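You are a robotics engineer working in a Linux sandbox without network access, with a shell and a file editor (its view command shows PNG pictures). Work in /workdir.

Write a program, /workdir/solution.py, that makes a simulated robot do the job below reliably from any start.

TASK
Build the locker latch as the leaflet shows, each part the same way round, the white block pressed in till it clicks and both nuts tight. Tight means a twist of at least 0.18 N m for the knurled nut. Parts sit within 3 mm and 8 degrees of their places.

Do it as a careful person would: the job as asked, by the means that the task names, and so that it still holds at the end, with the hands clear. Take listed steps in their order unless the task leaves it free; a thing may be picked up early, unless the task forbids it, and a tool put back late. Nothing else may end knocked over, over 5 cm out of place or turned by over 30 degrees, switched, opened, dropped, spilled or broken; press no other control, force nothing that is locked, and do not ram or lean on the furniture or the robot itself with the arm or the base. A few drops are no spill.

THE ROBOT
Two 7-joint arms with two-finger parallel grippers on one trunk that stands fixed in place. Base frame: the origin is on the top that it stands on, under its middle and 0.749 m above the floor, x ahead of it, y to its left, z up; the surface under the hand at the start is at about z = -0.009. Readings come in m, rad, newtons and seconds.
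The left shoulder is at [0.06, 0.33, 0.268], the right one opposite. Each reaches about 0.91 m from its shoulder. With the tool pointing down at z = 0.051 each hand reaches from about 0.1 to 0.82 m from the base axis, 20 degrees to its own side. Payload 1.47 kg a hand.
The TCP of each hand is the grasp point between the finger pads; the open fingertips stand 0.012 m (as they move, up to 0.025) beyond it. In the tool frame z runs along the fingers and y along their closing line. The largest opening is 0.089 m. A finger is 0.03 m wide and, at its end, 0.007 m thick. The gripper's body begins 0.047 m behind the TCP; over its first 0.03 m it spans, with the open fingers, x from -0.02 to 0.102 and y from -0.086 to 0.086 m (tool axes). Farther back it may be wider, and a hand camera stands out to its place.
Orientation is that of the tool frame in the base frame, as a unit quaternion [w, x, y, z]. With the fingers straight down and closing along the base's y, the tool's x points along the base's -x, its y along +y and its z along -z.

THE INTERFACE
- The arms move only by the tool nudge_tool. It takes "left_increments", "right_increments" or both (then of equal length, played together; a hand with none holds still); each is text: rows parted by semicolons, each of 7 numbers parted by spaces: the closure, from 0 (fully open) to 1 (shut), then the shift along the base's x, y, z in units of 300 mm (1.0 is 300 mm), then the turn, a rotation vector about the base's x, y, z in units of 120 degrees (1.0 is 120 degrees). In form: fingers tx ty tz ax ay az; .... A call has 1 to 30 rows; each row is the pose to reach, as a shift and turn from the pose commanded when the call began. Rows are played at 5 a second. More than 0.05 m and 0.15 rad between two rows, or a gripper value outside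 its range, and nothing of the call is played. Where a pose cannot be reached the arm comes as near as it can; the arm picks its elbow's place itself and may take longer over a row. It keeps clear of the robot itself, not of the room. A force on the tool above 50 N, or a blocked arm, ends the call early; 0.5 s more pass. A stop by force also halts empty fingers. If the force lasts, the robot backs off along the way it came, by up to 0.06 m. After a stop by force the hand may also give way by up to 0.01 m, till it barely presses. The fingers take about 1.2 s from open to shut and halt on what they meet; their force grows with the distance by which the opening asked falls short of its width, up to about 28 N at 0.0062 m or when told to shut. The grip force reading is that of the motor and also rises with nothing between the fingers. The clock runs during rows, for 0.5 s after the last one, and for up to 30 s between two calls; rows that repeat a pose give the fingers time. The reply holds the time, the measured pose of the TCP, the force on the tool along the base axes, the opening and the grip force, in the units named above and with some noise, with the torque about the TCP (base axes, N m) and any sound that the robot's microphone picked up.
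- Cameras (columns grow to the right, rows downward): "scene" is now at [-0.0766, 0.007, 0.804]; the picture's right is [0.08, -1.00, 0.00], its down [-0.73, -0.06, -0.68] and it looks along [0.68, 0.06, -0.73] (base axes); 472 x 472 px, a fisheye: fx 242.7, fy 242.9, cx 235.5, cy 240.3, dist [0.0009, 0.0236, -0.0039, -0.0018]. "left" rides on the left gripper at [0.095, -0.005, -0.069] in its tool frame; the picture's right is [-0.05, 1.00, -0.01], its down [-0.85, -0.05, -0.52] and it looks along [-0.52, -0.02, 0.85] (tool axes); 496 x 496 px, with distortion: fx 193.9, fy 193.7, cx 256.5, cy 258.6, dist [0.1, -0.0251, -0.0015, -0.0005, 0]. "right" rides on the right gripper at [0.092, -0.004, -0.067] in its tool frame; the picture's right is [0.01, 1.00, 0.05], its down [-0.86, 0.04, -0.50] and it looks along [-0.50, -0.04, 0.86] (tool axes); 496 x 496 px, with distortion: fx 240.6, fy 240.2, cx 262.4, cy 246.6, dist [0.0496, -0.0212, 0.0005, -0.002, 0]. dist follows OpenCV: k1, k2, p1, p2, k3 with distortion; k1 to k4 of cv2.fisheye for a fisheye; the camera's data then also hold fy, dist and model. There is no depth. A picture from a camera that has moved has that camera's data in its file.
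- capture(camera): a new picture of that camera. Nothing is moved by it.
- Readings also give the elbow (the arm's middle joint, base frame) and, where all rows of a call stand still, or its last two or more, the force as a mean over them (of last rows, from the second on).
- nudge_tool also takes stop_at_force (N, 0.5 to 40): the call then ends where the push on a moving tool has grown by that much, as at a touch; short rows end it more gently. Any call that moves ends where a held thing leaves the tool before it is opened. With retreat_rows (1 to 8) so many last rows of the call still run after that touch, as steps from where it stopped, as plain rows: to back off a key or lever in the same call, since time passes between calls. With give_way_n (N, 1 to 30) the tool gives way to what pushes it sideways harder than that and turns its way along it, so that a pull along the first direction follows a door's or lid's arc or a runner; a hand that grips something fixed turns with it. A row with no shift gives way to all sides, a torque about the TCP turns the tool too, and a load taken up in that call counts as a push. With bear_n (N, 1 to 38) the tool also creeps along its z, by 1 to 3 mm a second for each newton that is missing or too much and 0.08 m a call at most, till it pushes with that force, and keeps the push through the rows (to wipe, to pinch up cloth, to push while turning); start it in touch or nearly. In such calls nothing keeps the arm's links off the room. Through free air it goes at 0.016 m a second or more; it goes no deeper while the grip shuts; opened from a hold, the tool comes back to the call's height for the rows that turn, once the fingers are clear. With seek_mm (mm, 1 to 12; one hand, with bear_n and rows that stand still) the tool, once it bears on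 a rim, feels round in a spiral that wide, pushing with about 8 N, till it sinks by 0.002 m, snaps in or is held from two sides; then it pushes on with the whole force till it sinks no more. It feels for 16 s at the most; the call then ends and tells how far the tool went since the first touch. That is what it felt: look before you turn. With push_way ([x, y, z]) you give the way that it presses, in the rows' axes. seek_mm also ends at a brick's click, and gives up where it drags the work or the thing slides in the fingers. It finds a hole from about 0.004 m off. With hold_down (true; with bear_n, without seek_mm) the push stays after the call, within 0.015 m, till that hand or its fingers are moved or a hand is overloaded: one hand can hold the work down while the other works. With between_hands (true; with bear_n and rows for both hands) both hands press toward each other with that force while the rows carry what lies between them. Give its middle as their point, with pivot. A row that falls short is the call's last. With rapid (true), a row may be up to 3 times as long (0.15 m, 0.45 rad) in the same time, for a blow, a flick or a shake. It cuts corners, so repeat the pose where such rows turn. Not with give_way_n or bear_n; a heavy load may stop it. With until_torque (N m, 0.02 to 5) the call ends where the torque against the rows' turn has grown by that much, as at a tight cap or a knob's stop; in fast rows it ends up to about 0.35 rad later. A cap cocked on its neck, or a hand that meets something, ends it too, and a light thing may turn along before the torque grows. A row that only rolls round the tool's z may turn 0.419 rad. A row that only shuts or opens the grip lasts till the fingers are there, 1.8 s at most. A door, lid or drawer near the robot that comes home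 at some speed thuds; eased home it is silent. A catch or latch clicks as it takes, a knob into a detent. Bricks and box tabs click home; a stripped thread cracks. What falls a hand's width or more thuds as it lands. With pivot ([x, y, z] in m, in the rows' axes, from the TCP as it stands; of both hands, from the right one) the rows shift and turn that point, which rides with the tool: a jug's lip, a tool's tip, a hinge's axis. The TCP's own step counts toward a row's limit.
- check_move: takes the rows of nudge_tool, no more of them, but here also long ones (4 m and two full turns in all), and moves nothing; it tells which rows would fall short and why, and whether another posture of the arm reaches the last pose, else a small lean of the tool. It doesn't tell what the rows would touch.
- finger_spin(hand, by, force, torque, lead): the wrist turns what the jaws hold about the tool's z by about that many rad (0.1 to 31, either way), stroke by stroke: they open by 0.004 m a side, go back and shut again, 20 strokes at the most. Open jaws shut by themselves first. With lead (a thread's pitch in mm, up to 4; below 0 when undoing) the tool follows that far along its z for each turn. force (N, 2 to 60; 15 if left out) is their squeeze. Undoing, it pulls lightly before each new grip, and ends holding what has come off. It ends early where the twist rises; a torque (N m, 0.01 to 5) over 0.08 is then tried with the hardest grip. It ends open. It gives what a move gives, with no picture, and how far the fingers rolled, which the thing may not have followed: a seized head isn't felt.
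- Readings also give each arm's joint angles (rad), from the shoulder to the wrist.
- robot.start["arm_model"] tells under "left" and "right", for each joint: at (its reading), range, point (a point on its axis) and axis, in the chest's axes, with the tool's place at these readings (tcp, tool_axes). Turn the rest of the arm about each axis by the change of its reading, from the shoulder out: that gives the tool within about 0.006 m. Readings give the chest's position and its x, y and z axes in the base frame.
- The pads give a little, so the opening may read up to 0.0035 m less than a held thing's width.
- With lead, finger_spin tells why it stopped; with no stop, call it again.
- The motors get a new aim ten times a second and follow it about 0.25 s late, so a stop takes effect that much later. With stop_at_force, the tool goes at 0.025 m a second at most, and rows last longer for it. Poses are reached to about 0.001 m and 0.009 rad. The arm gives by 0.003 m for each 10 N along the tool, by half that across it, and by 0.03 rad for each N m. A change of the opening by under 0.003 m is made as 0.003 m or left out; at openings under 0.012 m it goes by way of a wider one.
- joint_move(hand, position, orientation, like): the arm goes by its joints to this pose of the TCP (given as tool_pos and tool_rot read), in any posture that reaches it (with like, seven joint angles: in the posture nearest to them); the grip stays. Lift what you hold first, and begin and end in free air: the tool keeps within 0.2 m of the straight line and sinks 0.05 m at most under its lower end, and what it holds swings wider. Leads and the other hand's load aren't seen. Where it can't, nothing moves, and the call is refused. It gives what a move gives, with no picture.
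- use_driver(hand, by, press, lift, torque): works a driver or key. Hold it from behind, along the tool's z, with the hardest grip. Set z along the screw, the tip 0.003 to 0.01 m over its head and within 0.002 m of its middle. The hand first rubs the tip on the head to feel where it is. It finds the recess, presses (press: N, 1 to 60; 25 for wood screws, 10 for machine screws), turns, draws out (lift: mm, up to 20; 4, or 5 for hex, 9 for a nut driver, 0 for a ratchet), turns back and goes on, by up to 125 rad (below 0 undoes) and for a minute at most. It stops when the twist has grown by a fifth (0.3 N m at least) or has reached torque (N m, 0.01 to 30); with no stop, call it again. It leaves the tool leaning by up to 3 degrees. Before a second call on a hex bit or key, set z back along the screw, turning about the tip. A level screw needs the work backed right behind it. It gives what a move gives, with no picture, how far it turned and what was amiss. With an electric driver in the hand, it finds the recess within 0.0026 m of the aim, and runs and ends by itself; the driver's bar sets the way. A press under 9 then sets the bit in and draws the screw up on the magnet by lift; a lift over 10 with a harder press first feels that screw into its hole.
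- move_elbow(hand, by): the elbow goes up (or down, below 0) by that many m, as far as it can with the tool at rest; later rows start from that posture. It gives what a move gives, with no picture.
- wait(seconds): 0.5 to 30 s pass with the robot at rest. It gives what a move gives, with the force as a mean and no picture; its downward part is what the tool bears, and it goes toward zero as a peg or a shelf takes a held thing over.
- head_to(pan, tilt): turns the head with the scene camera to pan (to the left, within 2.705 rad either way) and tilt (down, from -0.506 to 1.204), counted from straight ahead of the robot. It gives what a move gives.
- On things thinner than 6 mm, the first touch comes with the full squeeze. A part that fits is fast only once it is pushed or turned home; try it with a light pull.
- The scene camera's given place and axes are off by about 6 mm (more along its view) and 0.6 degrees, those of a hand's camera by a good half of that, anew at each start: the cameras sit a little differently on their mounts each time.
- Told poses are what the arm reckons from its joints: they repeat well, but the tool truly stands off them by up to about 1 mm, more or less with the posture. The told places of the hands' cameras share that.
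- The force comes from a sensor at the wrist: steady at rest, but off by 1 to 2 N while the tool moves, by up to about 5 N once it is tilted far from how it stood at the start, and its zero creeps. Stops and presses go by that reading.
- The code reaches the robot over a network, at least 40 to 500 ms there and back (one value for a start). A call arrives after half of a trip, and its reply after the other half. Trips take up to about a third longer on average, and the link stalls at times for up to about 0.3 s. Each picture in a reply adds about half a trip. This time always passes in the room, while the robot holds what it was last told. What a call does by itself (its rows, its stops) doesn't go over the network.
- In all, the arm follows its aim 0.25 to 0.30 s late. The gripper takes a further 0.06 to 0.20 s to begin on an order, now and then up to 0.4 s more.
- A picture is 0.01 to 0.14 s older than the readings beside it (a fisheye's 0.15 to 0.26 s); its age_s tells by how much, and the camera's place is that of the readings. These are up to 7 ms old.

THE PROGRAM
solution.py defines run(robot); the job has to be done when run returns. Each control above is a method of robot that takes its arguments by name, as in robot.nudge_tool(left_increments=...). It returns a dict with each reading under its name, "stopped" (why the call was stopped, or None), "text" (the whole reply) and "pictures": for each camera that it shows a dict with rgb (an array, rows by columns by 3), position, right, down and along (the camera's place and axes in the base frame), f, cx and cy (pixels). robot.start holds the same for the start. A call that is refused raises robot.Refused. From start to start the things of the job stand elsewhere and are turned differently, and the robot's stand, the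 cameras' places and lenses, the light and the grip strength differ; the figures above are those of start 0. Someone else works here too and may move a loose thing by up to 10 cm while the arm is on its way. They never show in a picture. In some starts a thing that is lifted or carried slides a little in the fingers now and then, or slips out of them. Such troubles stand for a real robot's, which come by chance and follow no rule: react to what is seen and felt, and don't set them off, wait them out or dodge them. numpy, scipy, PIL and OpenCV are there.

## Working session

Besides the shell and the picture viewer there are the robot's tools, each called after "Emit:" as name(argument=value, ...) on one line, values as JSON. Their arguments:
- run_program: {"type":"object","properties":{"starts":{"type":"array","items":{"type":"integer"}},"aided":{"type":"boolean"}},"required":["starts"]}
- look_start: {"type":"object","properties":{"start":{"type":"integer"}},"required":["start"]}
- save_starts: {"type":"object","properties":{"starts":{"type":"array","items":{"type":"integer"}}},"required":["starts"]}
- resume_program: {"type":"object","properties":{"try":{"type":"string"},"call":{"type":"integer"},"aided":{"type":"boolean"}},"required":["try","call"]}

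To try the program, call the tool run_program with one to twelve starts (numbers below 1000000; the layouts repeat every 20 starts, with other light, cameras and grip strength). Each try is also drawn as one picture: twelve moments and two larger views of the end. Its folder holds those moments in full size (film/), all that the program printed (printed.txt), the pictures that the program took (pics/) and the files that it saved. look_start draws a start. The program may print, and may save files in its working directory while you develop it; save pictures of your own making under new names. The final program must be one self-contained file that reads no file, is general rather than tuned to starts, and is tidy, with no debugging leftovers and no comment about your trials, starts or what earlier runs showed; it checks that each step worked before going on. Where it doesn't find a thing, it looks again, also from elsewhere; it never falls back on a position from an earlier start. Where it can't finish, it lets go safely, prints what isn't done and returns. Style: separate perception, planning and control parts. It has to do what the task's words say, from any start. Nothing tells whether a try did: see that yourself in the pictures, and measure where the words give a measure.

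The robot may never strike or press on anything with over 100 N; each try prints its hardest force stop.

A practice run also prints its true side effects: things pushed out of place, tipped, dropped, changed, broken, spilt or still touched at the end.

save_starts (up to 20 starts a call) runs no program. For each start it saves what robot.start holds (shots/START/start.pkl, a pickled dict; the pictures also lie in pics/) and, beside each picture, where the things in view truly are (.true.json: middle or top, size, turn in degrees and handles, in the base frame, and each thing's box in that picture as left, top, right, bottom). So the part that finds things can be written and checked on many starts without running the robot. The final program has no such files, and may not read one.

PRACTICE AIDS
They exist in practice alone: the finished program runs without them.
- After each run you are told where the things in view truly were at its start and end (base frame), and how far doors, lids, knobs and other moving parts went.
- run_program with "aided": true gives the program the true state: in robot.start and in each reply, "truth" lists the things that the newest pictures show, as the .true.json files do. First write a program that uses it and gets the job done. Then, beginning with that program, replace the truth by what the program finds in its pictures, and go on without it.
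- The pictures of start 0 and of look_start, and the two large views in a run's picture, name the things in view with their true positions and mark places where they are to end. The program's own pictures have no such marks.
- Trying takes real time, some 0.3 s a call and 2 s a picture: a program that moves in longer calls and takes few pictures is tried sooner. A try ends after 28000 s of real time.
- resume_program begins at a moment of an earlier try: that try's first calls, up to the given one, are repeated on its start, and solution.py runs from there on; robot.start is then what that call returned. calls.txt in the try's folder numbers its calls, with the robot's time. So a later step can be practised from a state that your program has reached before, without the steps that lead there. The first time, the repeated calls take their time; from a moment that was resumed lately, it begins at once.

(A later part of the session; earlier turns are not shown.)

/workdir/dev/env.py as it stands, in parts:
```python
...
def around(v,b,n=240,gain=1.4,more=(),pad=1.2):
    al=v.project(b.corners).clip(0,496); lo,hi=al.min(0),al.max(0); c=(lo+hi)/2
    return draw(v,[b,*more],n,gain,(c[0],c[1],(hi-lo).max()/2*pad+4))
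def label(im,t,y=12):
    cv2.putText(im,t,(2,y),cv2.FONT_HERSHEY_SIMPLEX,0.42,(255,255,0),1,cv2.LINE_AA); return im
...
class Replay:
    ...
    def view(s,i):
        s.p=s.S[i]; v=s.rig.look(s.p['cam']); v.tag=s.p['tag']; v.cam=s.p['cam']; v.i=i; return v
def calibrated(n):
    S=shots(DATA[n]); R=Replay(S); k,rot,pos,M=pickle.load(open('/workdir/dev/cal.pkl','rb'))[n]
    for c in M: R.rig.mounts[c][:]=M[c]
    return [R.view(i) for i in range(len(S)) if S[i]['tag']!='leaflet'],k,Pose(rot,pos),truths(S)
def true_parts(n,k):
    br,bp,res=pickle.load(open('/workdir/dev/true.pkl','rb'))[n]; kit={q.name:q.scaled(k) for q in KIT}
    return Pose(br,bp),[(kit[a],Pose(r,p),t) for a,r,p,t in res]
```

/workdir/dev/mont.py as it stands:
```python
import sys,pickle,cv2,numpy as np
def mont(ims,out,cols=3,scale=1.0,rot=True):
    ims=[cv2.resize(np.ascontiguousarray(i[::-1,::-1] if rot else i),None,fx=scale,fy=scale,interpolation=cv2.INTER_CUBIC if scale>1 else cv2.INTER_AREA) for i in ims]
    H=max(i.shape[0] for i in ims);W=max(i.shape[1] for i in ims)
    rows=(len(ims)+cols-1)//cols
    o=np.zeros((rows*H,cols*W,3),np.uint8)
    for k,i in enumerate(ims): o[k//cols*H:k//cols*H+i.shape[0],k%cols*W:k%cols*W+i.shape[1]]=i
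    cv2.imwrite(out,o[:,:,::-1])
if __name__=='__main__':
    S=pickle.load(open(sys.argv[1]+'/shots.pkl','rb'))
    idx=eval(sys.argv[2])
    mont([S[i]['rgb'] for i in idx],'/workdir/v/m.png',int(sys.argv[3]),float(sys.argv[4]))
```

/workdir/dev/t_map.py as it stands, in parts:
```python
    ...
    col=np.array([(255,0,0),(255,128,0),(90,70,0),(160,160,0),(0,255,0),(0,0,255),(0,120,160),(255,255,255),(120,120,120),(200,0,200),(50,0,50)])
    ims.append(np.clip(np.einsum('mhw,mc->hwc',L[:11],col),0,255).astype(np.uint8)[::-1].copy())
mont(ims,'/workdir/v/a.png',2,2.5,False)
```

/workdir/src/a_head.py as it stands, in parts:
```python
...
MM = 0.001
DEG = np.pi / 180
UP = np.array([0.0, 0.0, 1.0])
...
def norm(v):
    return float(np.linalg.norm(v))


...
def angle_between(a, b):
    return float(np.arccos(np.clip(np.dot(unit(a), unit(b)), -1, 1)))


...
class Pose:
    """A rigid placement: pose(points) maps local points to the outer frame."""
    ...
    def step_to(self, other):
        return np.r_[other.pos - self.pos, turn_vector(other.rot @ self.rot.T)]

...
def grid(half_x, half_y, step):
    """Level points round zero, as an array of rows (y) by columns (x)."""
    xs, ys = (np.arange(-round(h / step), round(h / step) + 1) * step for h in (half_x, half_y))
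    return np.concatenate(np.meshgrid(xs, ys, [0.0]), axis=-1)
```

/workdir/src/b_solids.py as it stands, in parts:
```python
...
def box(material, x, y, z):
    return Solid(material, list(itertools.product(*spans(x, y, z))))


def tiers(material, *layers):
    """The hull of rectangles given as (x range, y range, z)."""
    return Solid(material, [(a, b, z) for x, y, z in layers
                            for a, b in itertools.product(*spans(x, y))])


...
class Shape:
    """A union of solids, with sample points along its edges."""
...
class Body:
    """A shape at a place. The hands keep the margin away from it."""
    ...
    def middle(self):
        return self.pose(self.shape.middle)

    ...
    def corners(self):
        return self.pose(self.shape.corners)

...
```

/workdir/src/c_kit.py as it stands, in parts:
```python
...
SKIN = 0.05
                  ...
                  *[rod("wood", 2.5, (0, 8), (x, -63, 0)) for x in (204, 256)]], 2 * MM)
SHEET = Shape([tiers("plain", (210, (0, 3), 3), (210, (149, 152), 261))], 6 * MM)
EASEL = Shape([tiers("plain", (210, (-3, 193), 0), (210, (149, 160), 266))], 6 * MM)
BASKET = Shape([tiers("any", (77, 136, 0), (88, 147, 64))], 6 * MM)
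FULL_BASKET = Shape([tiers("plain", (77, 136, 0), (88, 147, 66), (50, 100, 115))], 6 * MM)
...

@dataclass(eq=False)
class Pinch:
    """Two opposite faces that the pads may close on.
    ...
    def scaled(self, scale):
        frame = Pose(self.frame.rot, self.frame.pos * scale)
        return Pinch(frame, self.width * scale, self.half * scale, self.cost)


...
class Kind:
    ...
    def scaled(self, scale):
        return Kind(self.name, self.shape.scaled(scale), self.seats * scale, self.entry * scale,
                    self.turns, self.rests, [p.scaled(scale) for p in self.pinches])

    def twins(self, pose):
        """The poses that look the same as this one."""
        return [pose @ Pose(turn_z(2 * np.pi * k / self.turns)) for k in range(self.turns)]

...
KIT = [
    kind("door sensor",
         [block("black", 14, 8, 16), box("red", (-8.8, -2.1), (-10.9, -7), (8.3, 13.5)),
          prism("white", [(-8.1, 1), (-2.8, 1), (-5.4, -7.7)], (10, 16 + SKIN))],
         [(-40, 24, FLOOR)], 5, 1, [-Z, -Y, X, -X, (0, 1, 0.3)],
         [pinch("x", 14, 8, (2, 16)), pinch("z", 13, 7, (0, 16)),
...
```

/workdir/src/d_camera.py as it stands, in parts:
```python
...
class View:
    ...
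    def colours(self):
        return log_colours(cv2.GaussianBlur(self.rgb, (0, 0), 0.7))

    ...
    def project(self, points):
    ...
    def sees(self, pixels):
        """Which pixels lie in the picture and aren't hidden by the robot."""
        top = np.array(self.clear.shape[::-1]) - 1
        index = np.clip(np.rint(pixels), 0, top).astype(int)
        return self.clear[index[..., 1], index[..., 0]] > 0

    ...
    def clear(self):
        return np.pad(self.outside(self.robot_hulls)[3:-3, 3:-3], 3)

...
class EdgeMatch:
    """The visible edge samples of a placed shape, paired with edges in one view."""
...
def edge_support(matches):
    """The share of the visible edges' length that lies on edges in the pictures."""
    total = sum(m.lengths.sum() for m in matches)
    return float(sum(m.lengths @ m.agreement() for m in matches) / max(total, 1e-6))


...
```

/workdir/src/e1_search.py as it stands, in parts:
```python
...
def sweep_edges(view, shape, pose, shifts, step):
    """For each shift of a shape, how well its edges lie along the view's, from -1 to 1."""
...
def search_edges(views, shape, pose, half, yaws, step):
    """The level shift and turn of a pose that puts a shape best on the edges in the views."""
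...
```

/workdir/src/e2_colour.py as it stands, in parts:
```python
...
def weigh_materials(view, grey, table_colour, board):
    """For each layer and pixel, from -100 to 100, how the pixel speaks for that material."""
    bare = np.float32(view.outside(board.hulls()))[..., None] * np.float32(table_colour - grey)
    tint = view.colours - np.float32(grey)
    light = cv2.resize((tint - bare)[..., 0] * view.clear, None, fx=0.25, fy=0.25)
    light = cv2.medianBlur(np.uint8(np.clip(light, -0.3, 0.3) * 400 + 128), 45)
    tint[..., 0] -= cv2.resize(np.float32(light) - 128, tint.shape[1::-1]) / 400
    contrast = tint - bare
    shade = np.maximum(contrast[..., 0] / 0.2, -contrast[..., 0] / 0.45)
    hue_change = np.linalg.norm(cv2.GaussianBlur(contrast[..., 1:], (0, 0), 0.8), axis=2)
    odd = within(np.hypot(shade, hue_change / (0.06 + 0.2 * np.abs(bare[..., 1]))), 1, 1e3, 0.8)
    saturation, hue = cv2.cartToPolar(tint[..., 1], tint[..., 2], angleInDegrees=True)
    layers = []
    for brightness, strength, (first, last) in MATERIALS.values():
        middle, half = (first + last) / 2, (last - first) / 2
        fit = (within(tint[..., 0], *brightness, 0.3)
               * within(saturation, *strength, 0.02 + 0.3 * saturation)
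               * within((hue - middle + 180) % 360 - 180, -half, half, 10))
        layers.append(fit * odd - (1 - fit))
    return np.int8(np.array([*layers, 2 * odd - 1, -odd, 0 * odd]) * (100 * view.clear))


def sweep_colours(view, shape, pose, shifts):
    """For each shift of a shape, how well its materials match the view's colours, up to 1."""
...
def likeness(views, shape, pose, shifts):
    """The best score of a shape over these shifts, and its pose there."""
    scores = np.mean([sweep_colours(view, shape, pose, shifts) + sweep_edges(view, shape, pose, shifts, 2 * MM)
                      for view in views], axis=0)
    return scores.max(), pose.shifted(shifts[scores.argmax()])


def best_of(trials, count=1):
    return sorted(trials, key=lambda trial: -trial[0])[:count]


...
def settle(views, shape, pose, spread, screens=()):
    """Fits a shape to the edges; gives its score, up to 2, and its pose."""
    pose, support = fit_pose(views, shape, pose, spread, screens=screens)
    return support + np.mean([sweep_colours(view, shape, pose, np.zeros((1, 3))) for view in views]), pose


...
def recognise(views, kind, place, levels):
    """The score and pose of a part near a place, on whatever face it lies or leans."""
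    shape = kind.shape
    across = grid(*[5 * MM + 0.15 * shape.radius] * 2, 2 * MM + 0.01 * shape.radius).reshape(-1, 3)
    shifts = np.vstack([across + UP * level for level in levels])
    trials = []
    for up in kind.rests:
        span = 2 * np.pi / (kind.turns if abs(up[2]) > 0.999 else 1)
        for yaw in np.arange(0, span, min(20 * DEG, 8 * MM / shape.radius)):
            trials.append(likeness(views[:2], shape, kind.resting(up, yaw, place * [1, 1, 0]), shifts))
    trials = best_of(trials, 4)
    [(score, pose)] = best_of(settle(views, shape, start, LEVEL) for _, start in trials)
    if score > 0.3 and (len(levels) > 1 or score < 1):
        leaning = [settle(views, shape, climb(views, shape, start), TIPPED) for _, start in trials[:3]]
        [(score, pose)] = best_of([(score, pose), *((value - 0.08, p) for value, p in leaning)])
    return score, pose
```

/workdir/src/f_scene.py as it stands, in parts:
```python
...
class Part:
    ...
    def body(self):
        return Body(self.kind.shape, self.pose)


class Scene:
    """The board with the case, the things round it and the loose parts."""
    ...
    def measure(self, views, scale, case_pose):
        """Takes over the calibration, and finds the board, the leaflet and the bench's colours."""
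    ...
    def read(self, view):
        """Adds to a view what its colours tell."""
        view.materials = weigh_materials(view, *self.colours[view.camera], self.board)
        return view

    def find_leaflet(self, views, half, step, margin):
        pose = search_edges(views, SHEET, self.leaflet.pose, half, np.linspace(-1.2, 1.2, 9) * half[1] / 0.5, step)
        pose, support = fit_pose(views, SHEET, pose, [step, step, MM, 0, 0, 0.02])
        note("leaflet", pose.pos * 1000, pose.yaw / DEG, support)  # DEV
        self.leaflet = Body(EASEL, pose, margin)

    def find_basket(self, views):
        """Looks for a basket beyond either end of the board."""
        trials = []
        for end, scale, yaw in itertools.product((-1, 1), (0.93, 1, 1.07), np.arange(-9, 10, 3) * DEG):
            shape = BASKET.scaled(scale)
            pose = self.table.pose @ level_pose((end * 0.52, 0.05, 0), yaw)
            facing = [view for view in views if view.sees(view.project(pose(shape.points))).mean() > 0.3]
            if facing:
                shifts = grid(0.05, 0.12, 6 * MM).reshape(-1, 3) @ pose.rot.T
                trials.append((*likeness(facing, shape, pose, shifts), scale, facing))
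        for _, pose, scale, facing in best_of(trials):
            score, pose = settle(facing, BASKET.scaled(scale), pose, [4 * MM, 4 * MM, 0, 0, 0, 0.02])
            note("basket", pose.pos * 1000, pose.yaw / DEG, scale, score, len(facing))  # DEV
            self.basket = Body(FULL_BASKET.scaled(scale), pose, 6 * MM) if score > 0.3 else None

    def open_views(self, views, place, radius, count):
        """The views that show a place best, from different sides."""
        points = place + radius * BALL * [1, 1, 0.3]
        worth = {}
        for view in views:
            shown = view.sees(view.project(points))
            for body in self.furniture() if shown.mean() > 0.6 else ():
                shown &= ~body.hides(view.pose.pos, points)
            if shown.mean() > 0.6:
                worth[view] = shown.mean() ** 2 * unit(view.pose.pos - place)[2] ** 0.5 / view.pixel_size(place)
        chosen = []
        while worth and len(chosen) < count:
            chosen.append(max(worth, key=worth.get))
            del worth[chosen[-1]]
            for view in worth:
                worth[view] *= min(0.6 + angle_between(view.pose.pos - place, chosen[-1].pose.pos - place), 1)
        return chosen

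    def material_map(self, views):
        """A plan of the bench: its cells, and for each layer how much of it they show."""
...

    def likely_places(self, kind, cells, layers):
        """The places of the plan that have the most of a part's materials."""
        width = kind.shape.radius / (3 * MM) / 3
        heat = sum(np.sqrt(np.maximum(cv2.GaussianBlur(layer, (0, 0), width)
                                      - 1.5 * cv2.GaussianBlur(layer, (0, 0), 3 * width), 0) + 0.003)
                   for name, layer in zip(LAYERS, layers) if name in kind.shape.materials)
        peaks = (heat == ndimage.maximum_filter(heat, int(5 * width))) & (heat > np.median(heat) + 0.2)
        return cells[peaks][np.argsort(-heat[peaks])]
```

View /workdir/v/a.png

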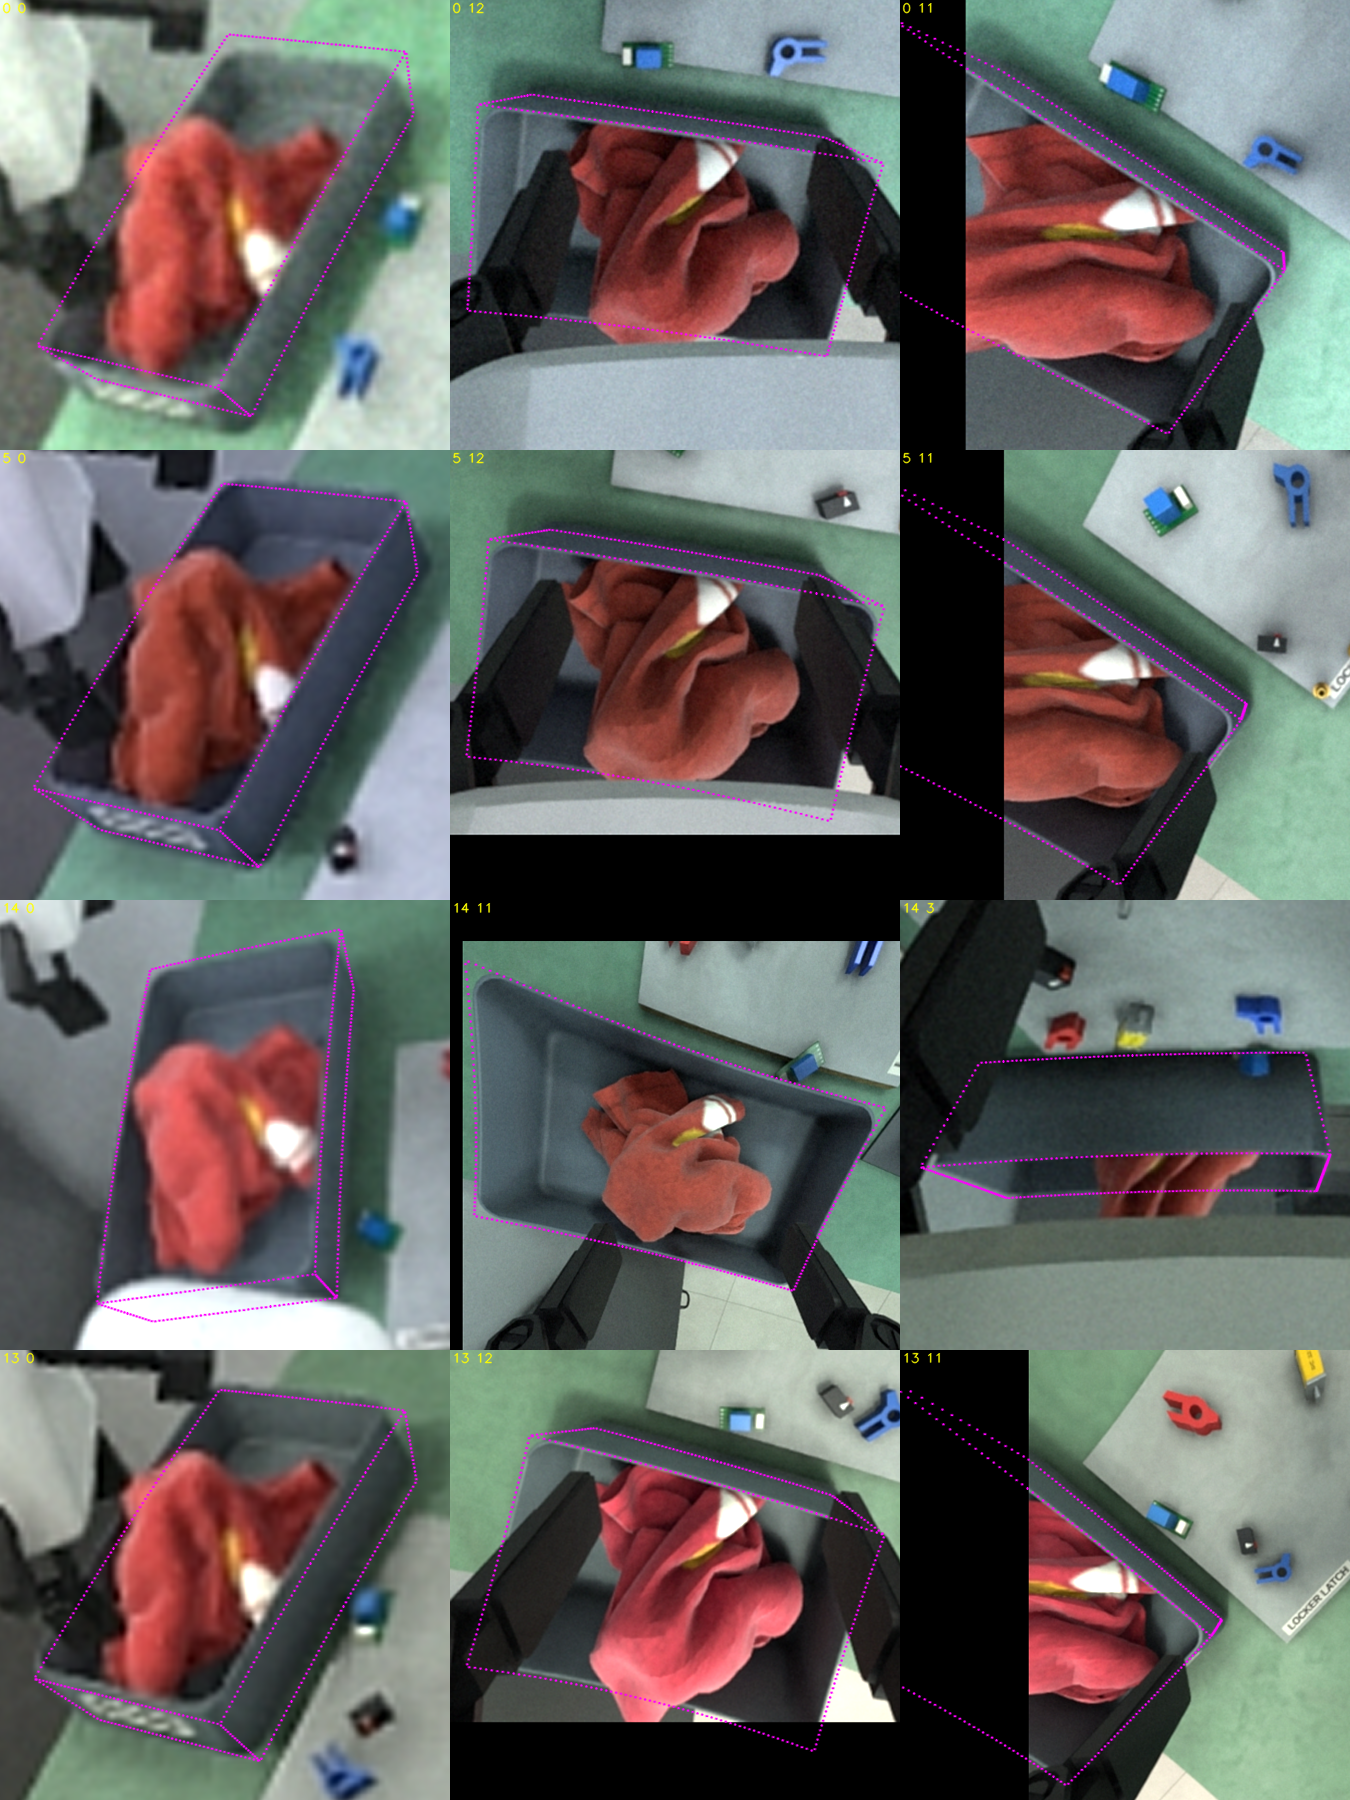

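```bash
cd /workdir && python3 - <<'E'
p='src/c_kit.py'; s=open(p).read()
s=s.replace('BASKET = Shape([tiers("any", (77, 136, 0), (88, 147, 64))], 6 * MM)','BASKET = Shape([tiers("plain", (77, 136, 0), (87, 146, 65)), box("any", 87, 146, (65, 65 + SKIN))], 6 * MM)')
s=s.replace('(210, (0, 3), 3), (210, (149, 152), 261)','(210, (0, 3), 5), (210, (149, 152), 263)')
open(p,'w').write(s)
p='src/e2_colour.py'; s=open(p).read()
s=s.replace("""    light = cv2.medianBlur(np.uint8(np.clip(light, -0.3, 0.3) * 400 + 128), 45)
""","""    window = int(0.01 * view.focal[0] / max(view.pose.pos[2] - board.pose.pos[2], 0.08)) * 2 + 3
    light = cv2.medianBlur(np.uint8(np.clip(light, -0.3, 0.3) * 400 + 128), window)
""")
s=s.replace("""    trials = best_of(trials, 4)
""","""    trials = best_of(trials, 4)
    if trials[0][0] < 0.3:
        return trials[0]
""")
open(p,'w').write(s)
p='src/f_scene.py'; s=open(p).read()
i=s.index("    def find_basket"); j=s.index("    def open_views")
s=s[:i]+'''    def find_basket(self, views):
        """Looks for a basket beyond either end of the board."""
        trials = []
        for end, scale in itertools.product((-1, 1), (0.93, 0.98, 1.03, 1.08)):
            shape, pose = BASKET.scaled(scale), self.table.pose @ Pose(pos=(end * 0.51, 0.05, 0))
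            facing = [view for view in views if view.sees(view.project(pose(shape.points))).mean() > 0.25]
            if facing:
                pose = likeness(facing, shape, pose, grid(0.05, 0.12, 6 * MM).reshape(-1, 3) @ pose.rot.T)[1]
                pose = search_edges(facing, shape, pose, (0.03, 0.02), np.arange(-6, 7, 2) * DEG, 3 * MM)
                trials.append((*settle(facing, shape, pose, [3 * MM, 3 * MM, 2 * MM, 0, 0, 0.02]), scale))
        for score, pose, scale in best_of(trials):
            note("basket", pose.pos * 1000, pose.yaw / DEG, scale, score)  # DEV
            self.basket = Body(FULL_BASKET.scaled(scale), pose, 5 * MM) if score > 0.5 else None

'''+s[j:]
i=s.index("    def likely_places")
s=s[:i]+'''    def find_parts(self, views):
        """Looks in these views for all parts whose place isn't known."""
        cells, layers = self.material_map(views)
        lost = [part for part in self.parts if not part.pose]
        for kind in sorted(dict.fromkeys(part.kind for part in lost), key=plainness):
            missing = [part for part in lost if part.kind is kind]
            taken = [self.case, *(part.body for part in self.parts if part.pose)]
            vacant = np.all([~under(body, cells, 6 * MM) for body in taken], axis=0)
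            finds = []
            for place in likely_places(kind, cells, layers * np.where(vacant, 1, 0.1))[:6 * len(missing)]:
                finds.append(self.recognise_at(views, kind, place))
                note("   ", kind.name, place * 1000, finds[-1][0])  # DEV
                if sum(score > SURE for score, _ in finds) > len(missing) - 1 + (len(missing) > 1):
                    break
            for score, pose in best_of(finds, len(finds)):
                if missing and score > LIKELY and self.is_vacant(pose(kind.shape.middle)):
                    missing.pop().pose = pose

    def is_vacant(self, point):
        return not any(under(part.body, point, 2 * MM) and point[2] < part.body.corners[:, 2].max()
                       and abs(part.body.middle[2] - point[2]) < 0.01 for part in self.parts if part.pose)

    def recognise_at(self, views, kind, place):
        levels = self.levels(place, 0.8 * kind.shape.radius)
        place = np.r_[place[:2], levels.max() + 8 * MM]
        views = self.open_views(views, place, kind.shape.radius, 4)
        return recognise(views, kind, place, levels) if views else (0, None)
'''
s=s.replace('''@dataclass(eq=False)
class Part''','''SURE = 1.15
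LIKELY = 0.7


def under(body, points, margin):
    """Which points lie within a body's outline as seen from above."""
    sides = ConvexHull(body.corners[:, :2]).equations
    return (points[..., :2] @ sides[:, :2].T + sides[:, 2]).max(axis=-1) < margin


def plainness(kind):
    """Sorts the parts that are easiest to tell first: the cover, then those with strong colours."""
    strengths = [MATERIALS[name][1][0] for name in kind.shape.materials if name in MATERIALS]
    return "glass" not in kind.shape.materials, -strengths[0], -max(strengths)


def likely_places(kind, cells, layers):
    """The places of a plan that have the most of a part's materials."""
    width = kind.shape.radius / (3 * MM) / 3
    heat = sum(np.sqrt(np.maximum(cv2.GaussianBlur(layer, (0, 0), width)
                                  - 1.2 * cv2.GaussianBlur(layer, (0, 0), 3 * width), 0) + 0.003)
               for name, layer in zip(MATERIALS, layers) if name in kind.shape.materials and name != "hole")
    peaks = (heat == ndimage.maximum_filter(heat, int(6 * width))) & (heat > np.median(heat) + 0.06)
    return cells[peaks][np.argsort(-heat[peaks])]


@dataclass(eq=False)
class Part''')
open(p,'w').write(s)
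E
cat > dev/t_find.py <<'E'
exec(open('/workdir/dev/env.py').read())
cv2.setNumThreads(1)
LOG=[]
def note(*a): LOG.append(a)
ims=[]
for n in map(int,sys.argv[2:]):
    V,k,C,T=calibrated(n); B,P=true_parts(n,k); TT={u['name']:u for u in T}; LOG.clear()
    sc=Scene(C); sc.find_leaflet(V[:1],(.2,.06),6*MM,.03); sc.measure(V,k,C); sc.find_leaflet(V[1:],(.02,.02),4*MM,.006)
    for v in V: sc.read(v)
    t=time.time(); sc.find_basket(V); b=TT['returns basket']; t1=time.time(); sc.find_parts(V[1:])
    print(n,'basket err',(B.rot.T@(sc.basket.pose.pos-b['centre'])*1000)[:2],round(sc.basket.pose.yaw/DEG-b['yaw'],1),round((sc.basket.shape.size[0]-b['size'][0])*500,1),'times %.1f %.1f'%(t1-t,time.time()-t1))
    for q in KIT:
        sco=[round(float(a[3]),2) for a in LOG if len(a)==4 and isinstance(a[1],str) and a[1]==q.name]; r=[]
        for q2,p,tl in P:
            if q2.name!=q.name: continue
            c=[(norm(p(q2.shape.middle)-x.body.middle),x) for x in sc.parts if x.kind.name==q.name and x.pose]
            if not c: r.append('MISSING'); continue
            d,x=min(c,key=lambda a:a[0]); a=min(norm(p.step_to(w)[3:]) for w in q2.twins(x.pose))/DEG if q.turns<5 else angle_between(p.rot[:,2],x.pose.rot[:,2])/DEG
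            if d>1.5*MM or a>4 or 5<tl<85:
                r.append('err %.1f %.0f tilt %d/%d'%(d*1000,a,angle_between(x.pose.rot[:,2],UP)/DEG,tl))
                for v in sc.open_views(V[1:],x.body.middle,0.02,2): ims.append(label(around(v,x.body,200,1.6,pad=1.6),f'{n} {q.name}'))
        if r or (sorted(sco)[::-1]+[0,0])[len(q.seats)-1]<1.0 or (sorted(sco)[::-1]+[0,0,0])[len(q.seats)]>0.65: print('    ',q.name,sco,r)
if ims: mont(ims,f'/workdir/v/{sys.argv[1]}.png',8,1,False)
E
export OMP_NUM_THREADS=1 OPENBLAS_NUM_THREADS=1; python3 dev/t_find.py a 0 1 2 3 4 5 8 > /tmp/o1 2>&1 & python3 dev/t_find.py b 10 11 13 14 16 17 18 > /tmp/o2 2>&1; wait; cat /tmp/o1 /tmp/o2
```

```text
0 basket err [ 2.5  -1.02] -0.4 -1.3 times 1.7 25.7
     solenoid [0.11, 0.91, 0.42, 0.27, -0.04, -0.06] []
     knurled nut [0.78, 1.02, 0.2, 0.06, -0.02, 0.2, -0.32, 0.0, 0.18, 0.26, -0.17, 0.0] ['err 2.1 0 tilt 0/0']
1 basket err [-3.11 -2.6 ] 1.4 1.7 times 1.4 27.1
     door ejector [0.64, -0.58, -0.56, -0.49, -0.46, -0.43] ['MISSING']
     solenoid [0.88, -0.14, 0.3, 0.16, 0.27, 0.12] []
     brass bush [1.0, 0.79, 0.61, -0.25, -0.18, -0.36, -0.58, -0.86, -0.76, -0.78, -0.65, -0.77] []
     spacer [1.38, 1.38, 0.21, 0.66, 0.13, 0.24, 0.15, 0.18, 0.1, 0.08, 0.81, 0.0] []
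     knurled nut [0.43, 0.26, 0.1, 0.18, 0.17, 0.6, -0.04, 0.07, 0.21, -0.05, -0.01, -0.03] ['MISSING', 'MISSING']
2 basket err [-12.27   1.02] 0.3 10.5 times 1.6 31.5
     terminal block [0.87, -0.22, -0.02, -0.05, -0.43, -0.2] []
     solenoid [0.94, 0.28, 0.25, 0.27, -0.18, 0.1] ['err 8.9 178 tilt 0/0']
     brass bush [1.17, 1.19, 0.67, 0.64, -0.42, -0.44, -0.51, -0.49, -0.7, -0.52, -0.64, -0.21] []
     spacer [1.47, 1.38, 0.71, 0.73, 0.77, 0.77, 0.8, 0.73, 0.73, 0.8, 0.91, 0.19] ['err 1.0 180 tilt 90/90']
3 basket err [0.33 1.78] -0.4 -2.8 times 1.5 24.9
     solenoid [0.86, 0.26, 0.17, 0.27, 0.22, 0.2] []
     brass bush [1.26, 0.92, 0.78] []
     spacer [1.41, 1.31, 0.83, 0.72, 0.68, 0.72, 0.7, 0.68, 0.57, 0.42, 0.17, -0.03] []
     knurled nut [0.26, 1.08, 0.26, -0.15, 0.06, 0.94, 0.27, -0.34, 0.11, 0.29, -0.57, 0.08] []
4 basket err [12.75 -6.65] 0.0 -10.8 times 1.5 35.9
     relay circuit [0.95, -0.42, -0.62, -0.58, -0.7, -0.9] []
     terminal block [-0.33, 0.99, -0.19, 0.08, -0.36, -0.14] ['err 0.6 58 tilt 88/90']
     solenoid [0.92, 0.37, -0.3, 0.37, 0.06, -0.24] []
     brass bush [1.15, 0.95, 0.54, -0.22] []
     spacer [1.44, 1.32, 0.93, 0.76, 0.84, 0.74, 0.75, 0.89, 0.8, 0.56, 0.81, 0.0] []
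     knurled nut [0.1, 1.13, -0.13, 0.14, 0.21, 0.15, 0.19, 0.22, 0.2, -0.59, 0.22, -0.32] ['err 148.0 0 tilt 0/0']
5 basket err [4.62 5.34] -0.3 -5.7 times 1.4 27.9
     terminal block [-0.39, 1.29] ['err 0.3 180 tilt 89/90']
     door ejector [0.97, -0.34, -0.58, -0.56, -0.54, -0.56] []
     solenoid [1.08, -0.0, -0.06, -0.04, 0.14, 0.27] ['err 8.0 179 tilt 0/0']
     brass bush [0.6, 0.63, 0.61, -0.97, -0.98, -0.62, -0.71, -0.7, -0.65, -0.49, -0.25, -0.32] ['MISSING', 'MISSING']
     spacer [1.49, 1.44, 0.72, 0.89, 0.71, -0.0, 0.07, 0.01, 0.07, 0.0, 0.22, -0.04] []
     knurled nut [0.27, 0.18, 0.94, 0.28, -0.15, 0.19, 0.59, 0.0, 0.06, 0.0, -0.51, 0.03] ['err 119.4 97 tilt 0/48']
8 basket err [-0.64  1.1 ] -0.2 0.2 times 1.5 27.1
     brass bush [1.04, 0.95, 0.74, -1.12, -0.72] []
     spacer [1.66, 1.32, 0.48, 0.12, 0.85, 0.4, 0.1, 0.86, 0.01, 0.2, 0.15, 0.24] []
10 basket err [11.88  2.8 ] 0.5 -10.3 times 0.9 30.9
     door ejector [-0.56, 0.95, -0.5, 0.0, -0.73, -0.6] []
     solenoid [-0.07, 0.88, 0.17, 0.13, 0.0, 0.09] []
     latch claw [0.77] []
     spacer [1.03, 1.4, 0.69, 0.77, 0.77, 0.67, 0.76, 0.77, 0.61, 0.68, 0.12, 0.76] []
     knurled nut [0.8, 0.67, 0.29, -0.23, -0.01, 0.1, 0.19, 0.25, 0.58, 0.0, -0.38, -0.03] ['err 186.6 0 tilt 0/0']
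11 basket err [  1.84 -16.54] -0.2 -5.2 times 1.7 28.9
     door sensor [-0.32, 0.95, 0.51, 0.21, -0.56, -0.63] []
     solenoid [1.11, 0.27, 0.16, 0.42, 0.05, 0.15] ['err 8.3 180 tilt 0/0']
     brass bush [0.85, 0.69, 0.5, -0.85, -0.66] ['err 108.4 102 tilt 101/0', 'err 5.5 135 tilt 101/99']
     spacer [1.36, 1.67, 0.17, 0.23, -0.05, 0.79, -0.09, 0.16, -0.32, 0.18, 0.12, 0.32] []
     knurled nut [0.69, 0.23, 0.49, 1.15, 0.18, -0.18, -0.29, -0.24, -0.3, -0.42, 0.73, 0.21] []
13 basket err [ 1.39 21.6 ] 0.0 1.5 times 1.6 29.0
     door sensor [0.88, 0.49, 0.23, 0.18, -0.87, -0.86] []
     terminal block [1.24] ['err 1.1 173 tilt 90/90']
     spacer [1.25, 0.72, 0.44, 1.21, 0.28, 0.5, 0.55, 0.1, 0.24, 0.0, 0.0, 0.05] []
     knurled nut [0.23, 0.0, 0.0, 0.21, 1.09, -0.01, -0.02, 0.02, 0.86, 0.07, 0.09, -0.21] []
14 basket err [1.75 0.09] -0.3 -1.0 times 1.6 33.7
     relay circuit [0.93, -0.5, -0.6, -0.78, -0.72, -0.88] ['err 4.6 17 tilt 22/22']
     door ejector [0.76, -0.62, -0.52, -0.48, -0.62, -0.31] ['err 9.8 180 tilt 89/90']
     solenoid [0.98, 0.17, 0.51, 0.24, 0.1, 0.24] []
     spacer [1.32, 0.65, 0.62, 0.77, 0.7, 0.82, 0.7, 0.6, 0.76, 0.61, 0.92, 0.86] ['err 259.5 0 tilt 0/0']
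     knurled nut [0.61, 0.15, 0.12, 0.87, 0.15, 0.14, -0.19, -0.74, -0.08, -0.05, 0.29, 0.0] ['err 186.7 180 tilt 179/0', 'err 1.1 180 tilt 179/0']
16 basket err [-0.2  10.93] -0.1 -1.2 times 1.5 27.0
     relay circuit [0.88, -0.61, 0.0, 0.0, 0.0, -0.78] []
     terminal block [1.26] ['err 1.0 179 tilt 90/90']
     solenoid [0.17, 0.0, 0.19, 0.25, 0.49, 0.08] ['MISSING']
     brass bush [1.23, 0.74, 0.22, -0.82, -0.95, -0.84, -0.58, -0.85, -0.35] []
     latch pawl [1.04, -0.19] ['err 4.8 13 tilt 16/17']
     spacer [1.32, 1.3, 0.49, -0.47, -0.4, 0.29, 0.21, 0.14, 0.83, -0.1, 0.87, 0.21] []
     knurled nut [0.28, 0.26, 0.0, 0.14, 0.99, 0.42, 0.6, 0.29, 0.72, 0.15, 0.28, 0.3] ['err 3.3 153 tilt 152/0']
17 basket err [ 8.51 10.62] 0.4 -6.8 times 1.3 26.8
     terminal block [1.24] ['err 9.8 34 tilt 71/90']
     door ejector [0.74, -0.53, -0.57, -0.51, -0.54, -0.61] []
     solenoid [0.84, -0.01, 0.34, 0.28, 0.26, 0.0] ['err 8.5 180 tilt 0/0']
     brass bush [1.11, 0.65, 0.56, -0.88, -0.86, -0.85, -0.43, -0.66, -0.58, -0.37] ['err 115.0 0 tilt 0/0']
     knurled nut [0.86, -0.19, 0.02, 0.08, 0.98, 0.25, 0.0, 0.0, -0.51, 0.03, 0.04, 0.05] ['err 1.7 0 tilt 0/0']
18 basket err [-5.34 10.68] 0.2 8.0 times 1.4 21.3
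     terminal block [1.29] ['err 0.7 179 tilt 89/90']
     door ejector [0.86, -0.27, -0.58, -0.55, 0.0, -0.58] []
     brass bush [0.46, 0.53, 0.69, -0.48, -0.6] ['MISSING', 'MISSING']
     spacer [1.55, 1.26, -0.07, 0.02, 0.86, 0.08, 0.86, -0.17, -0.23, -0.18, 0.73, -0.17] []
     knurled nut [0.53, 0.0, 0.28, -0.39, 0.29, 0.04, 0.18, 0.05, 0.0, -0.11, 0.06, 0.0] ['MISSING', 'MISSING']
```

```bash
cd /workdir && cat > dev/t_ev.py <<'E'
exec(open('/workdir/dev/env.py').read())
def note(*a): pass
ims=[]
col=np.array([(255,0,0),(255,128,0),(90,70,0),(160,160,0),(0,255,0),(0,0,255),(0,120,160),(255,255,255),(120,120,120),(200,0,200),(50,0,50)])
for n,names in ((1,('nut','ejector')),(5,('bush','solenoid')),(18,('bush','nut')),(14,('spacer','nut')),(16,('solenoid',)),(17,('solenoid',))):
    V,k,C,T=calibrated(n); B,P=true_parts(n,k)
    sc=Scene(C); sc.find_leaflet(V[:1],(.2,.06),6*MM,.03); sc.measure(V,k,C)
    for q,p,tl in P:
        if q.name.split()[-1] not in names: continue
        b=Body(q.shape,p)
        for v in sc.open_views(V[1:],b.middle,q.shape.radius,2):
            sc.read(v); z=np.zeros((1,3))
            ims.append(label(label(around(v,b,160,1.5,pad=1.7),'%d c%.2f e%.2f'%(n,sweep_colours(v,q.shape,p,z)[0],sweep_edges(v,q.shape,p,z,.002)[0])),'s%.2f'%edge_support([EdgeMatch(v,q.shape,p,1.5)]),26))
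            rgb=v.rgb; v.rgb=np.clip(np.einsum('mhw,mc->hwc',np.maximum(v.materials[:11],0)/100,col)+(-v.materials[12]/100)[...,None]*[0,50,0],0,255); ims.append(around(v,b,160,1,pad=1.7)); v.rgb=rgb
mont(ims,'/workdir/v/a.png',10,1,False)
E
python3 dev/t_ev.py
```

```text
(no output)
```

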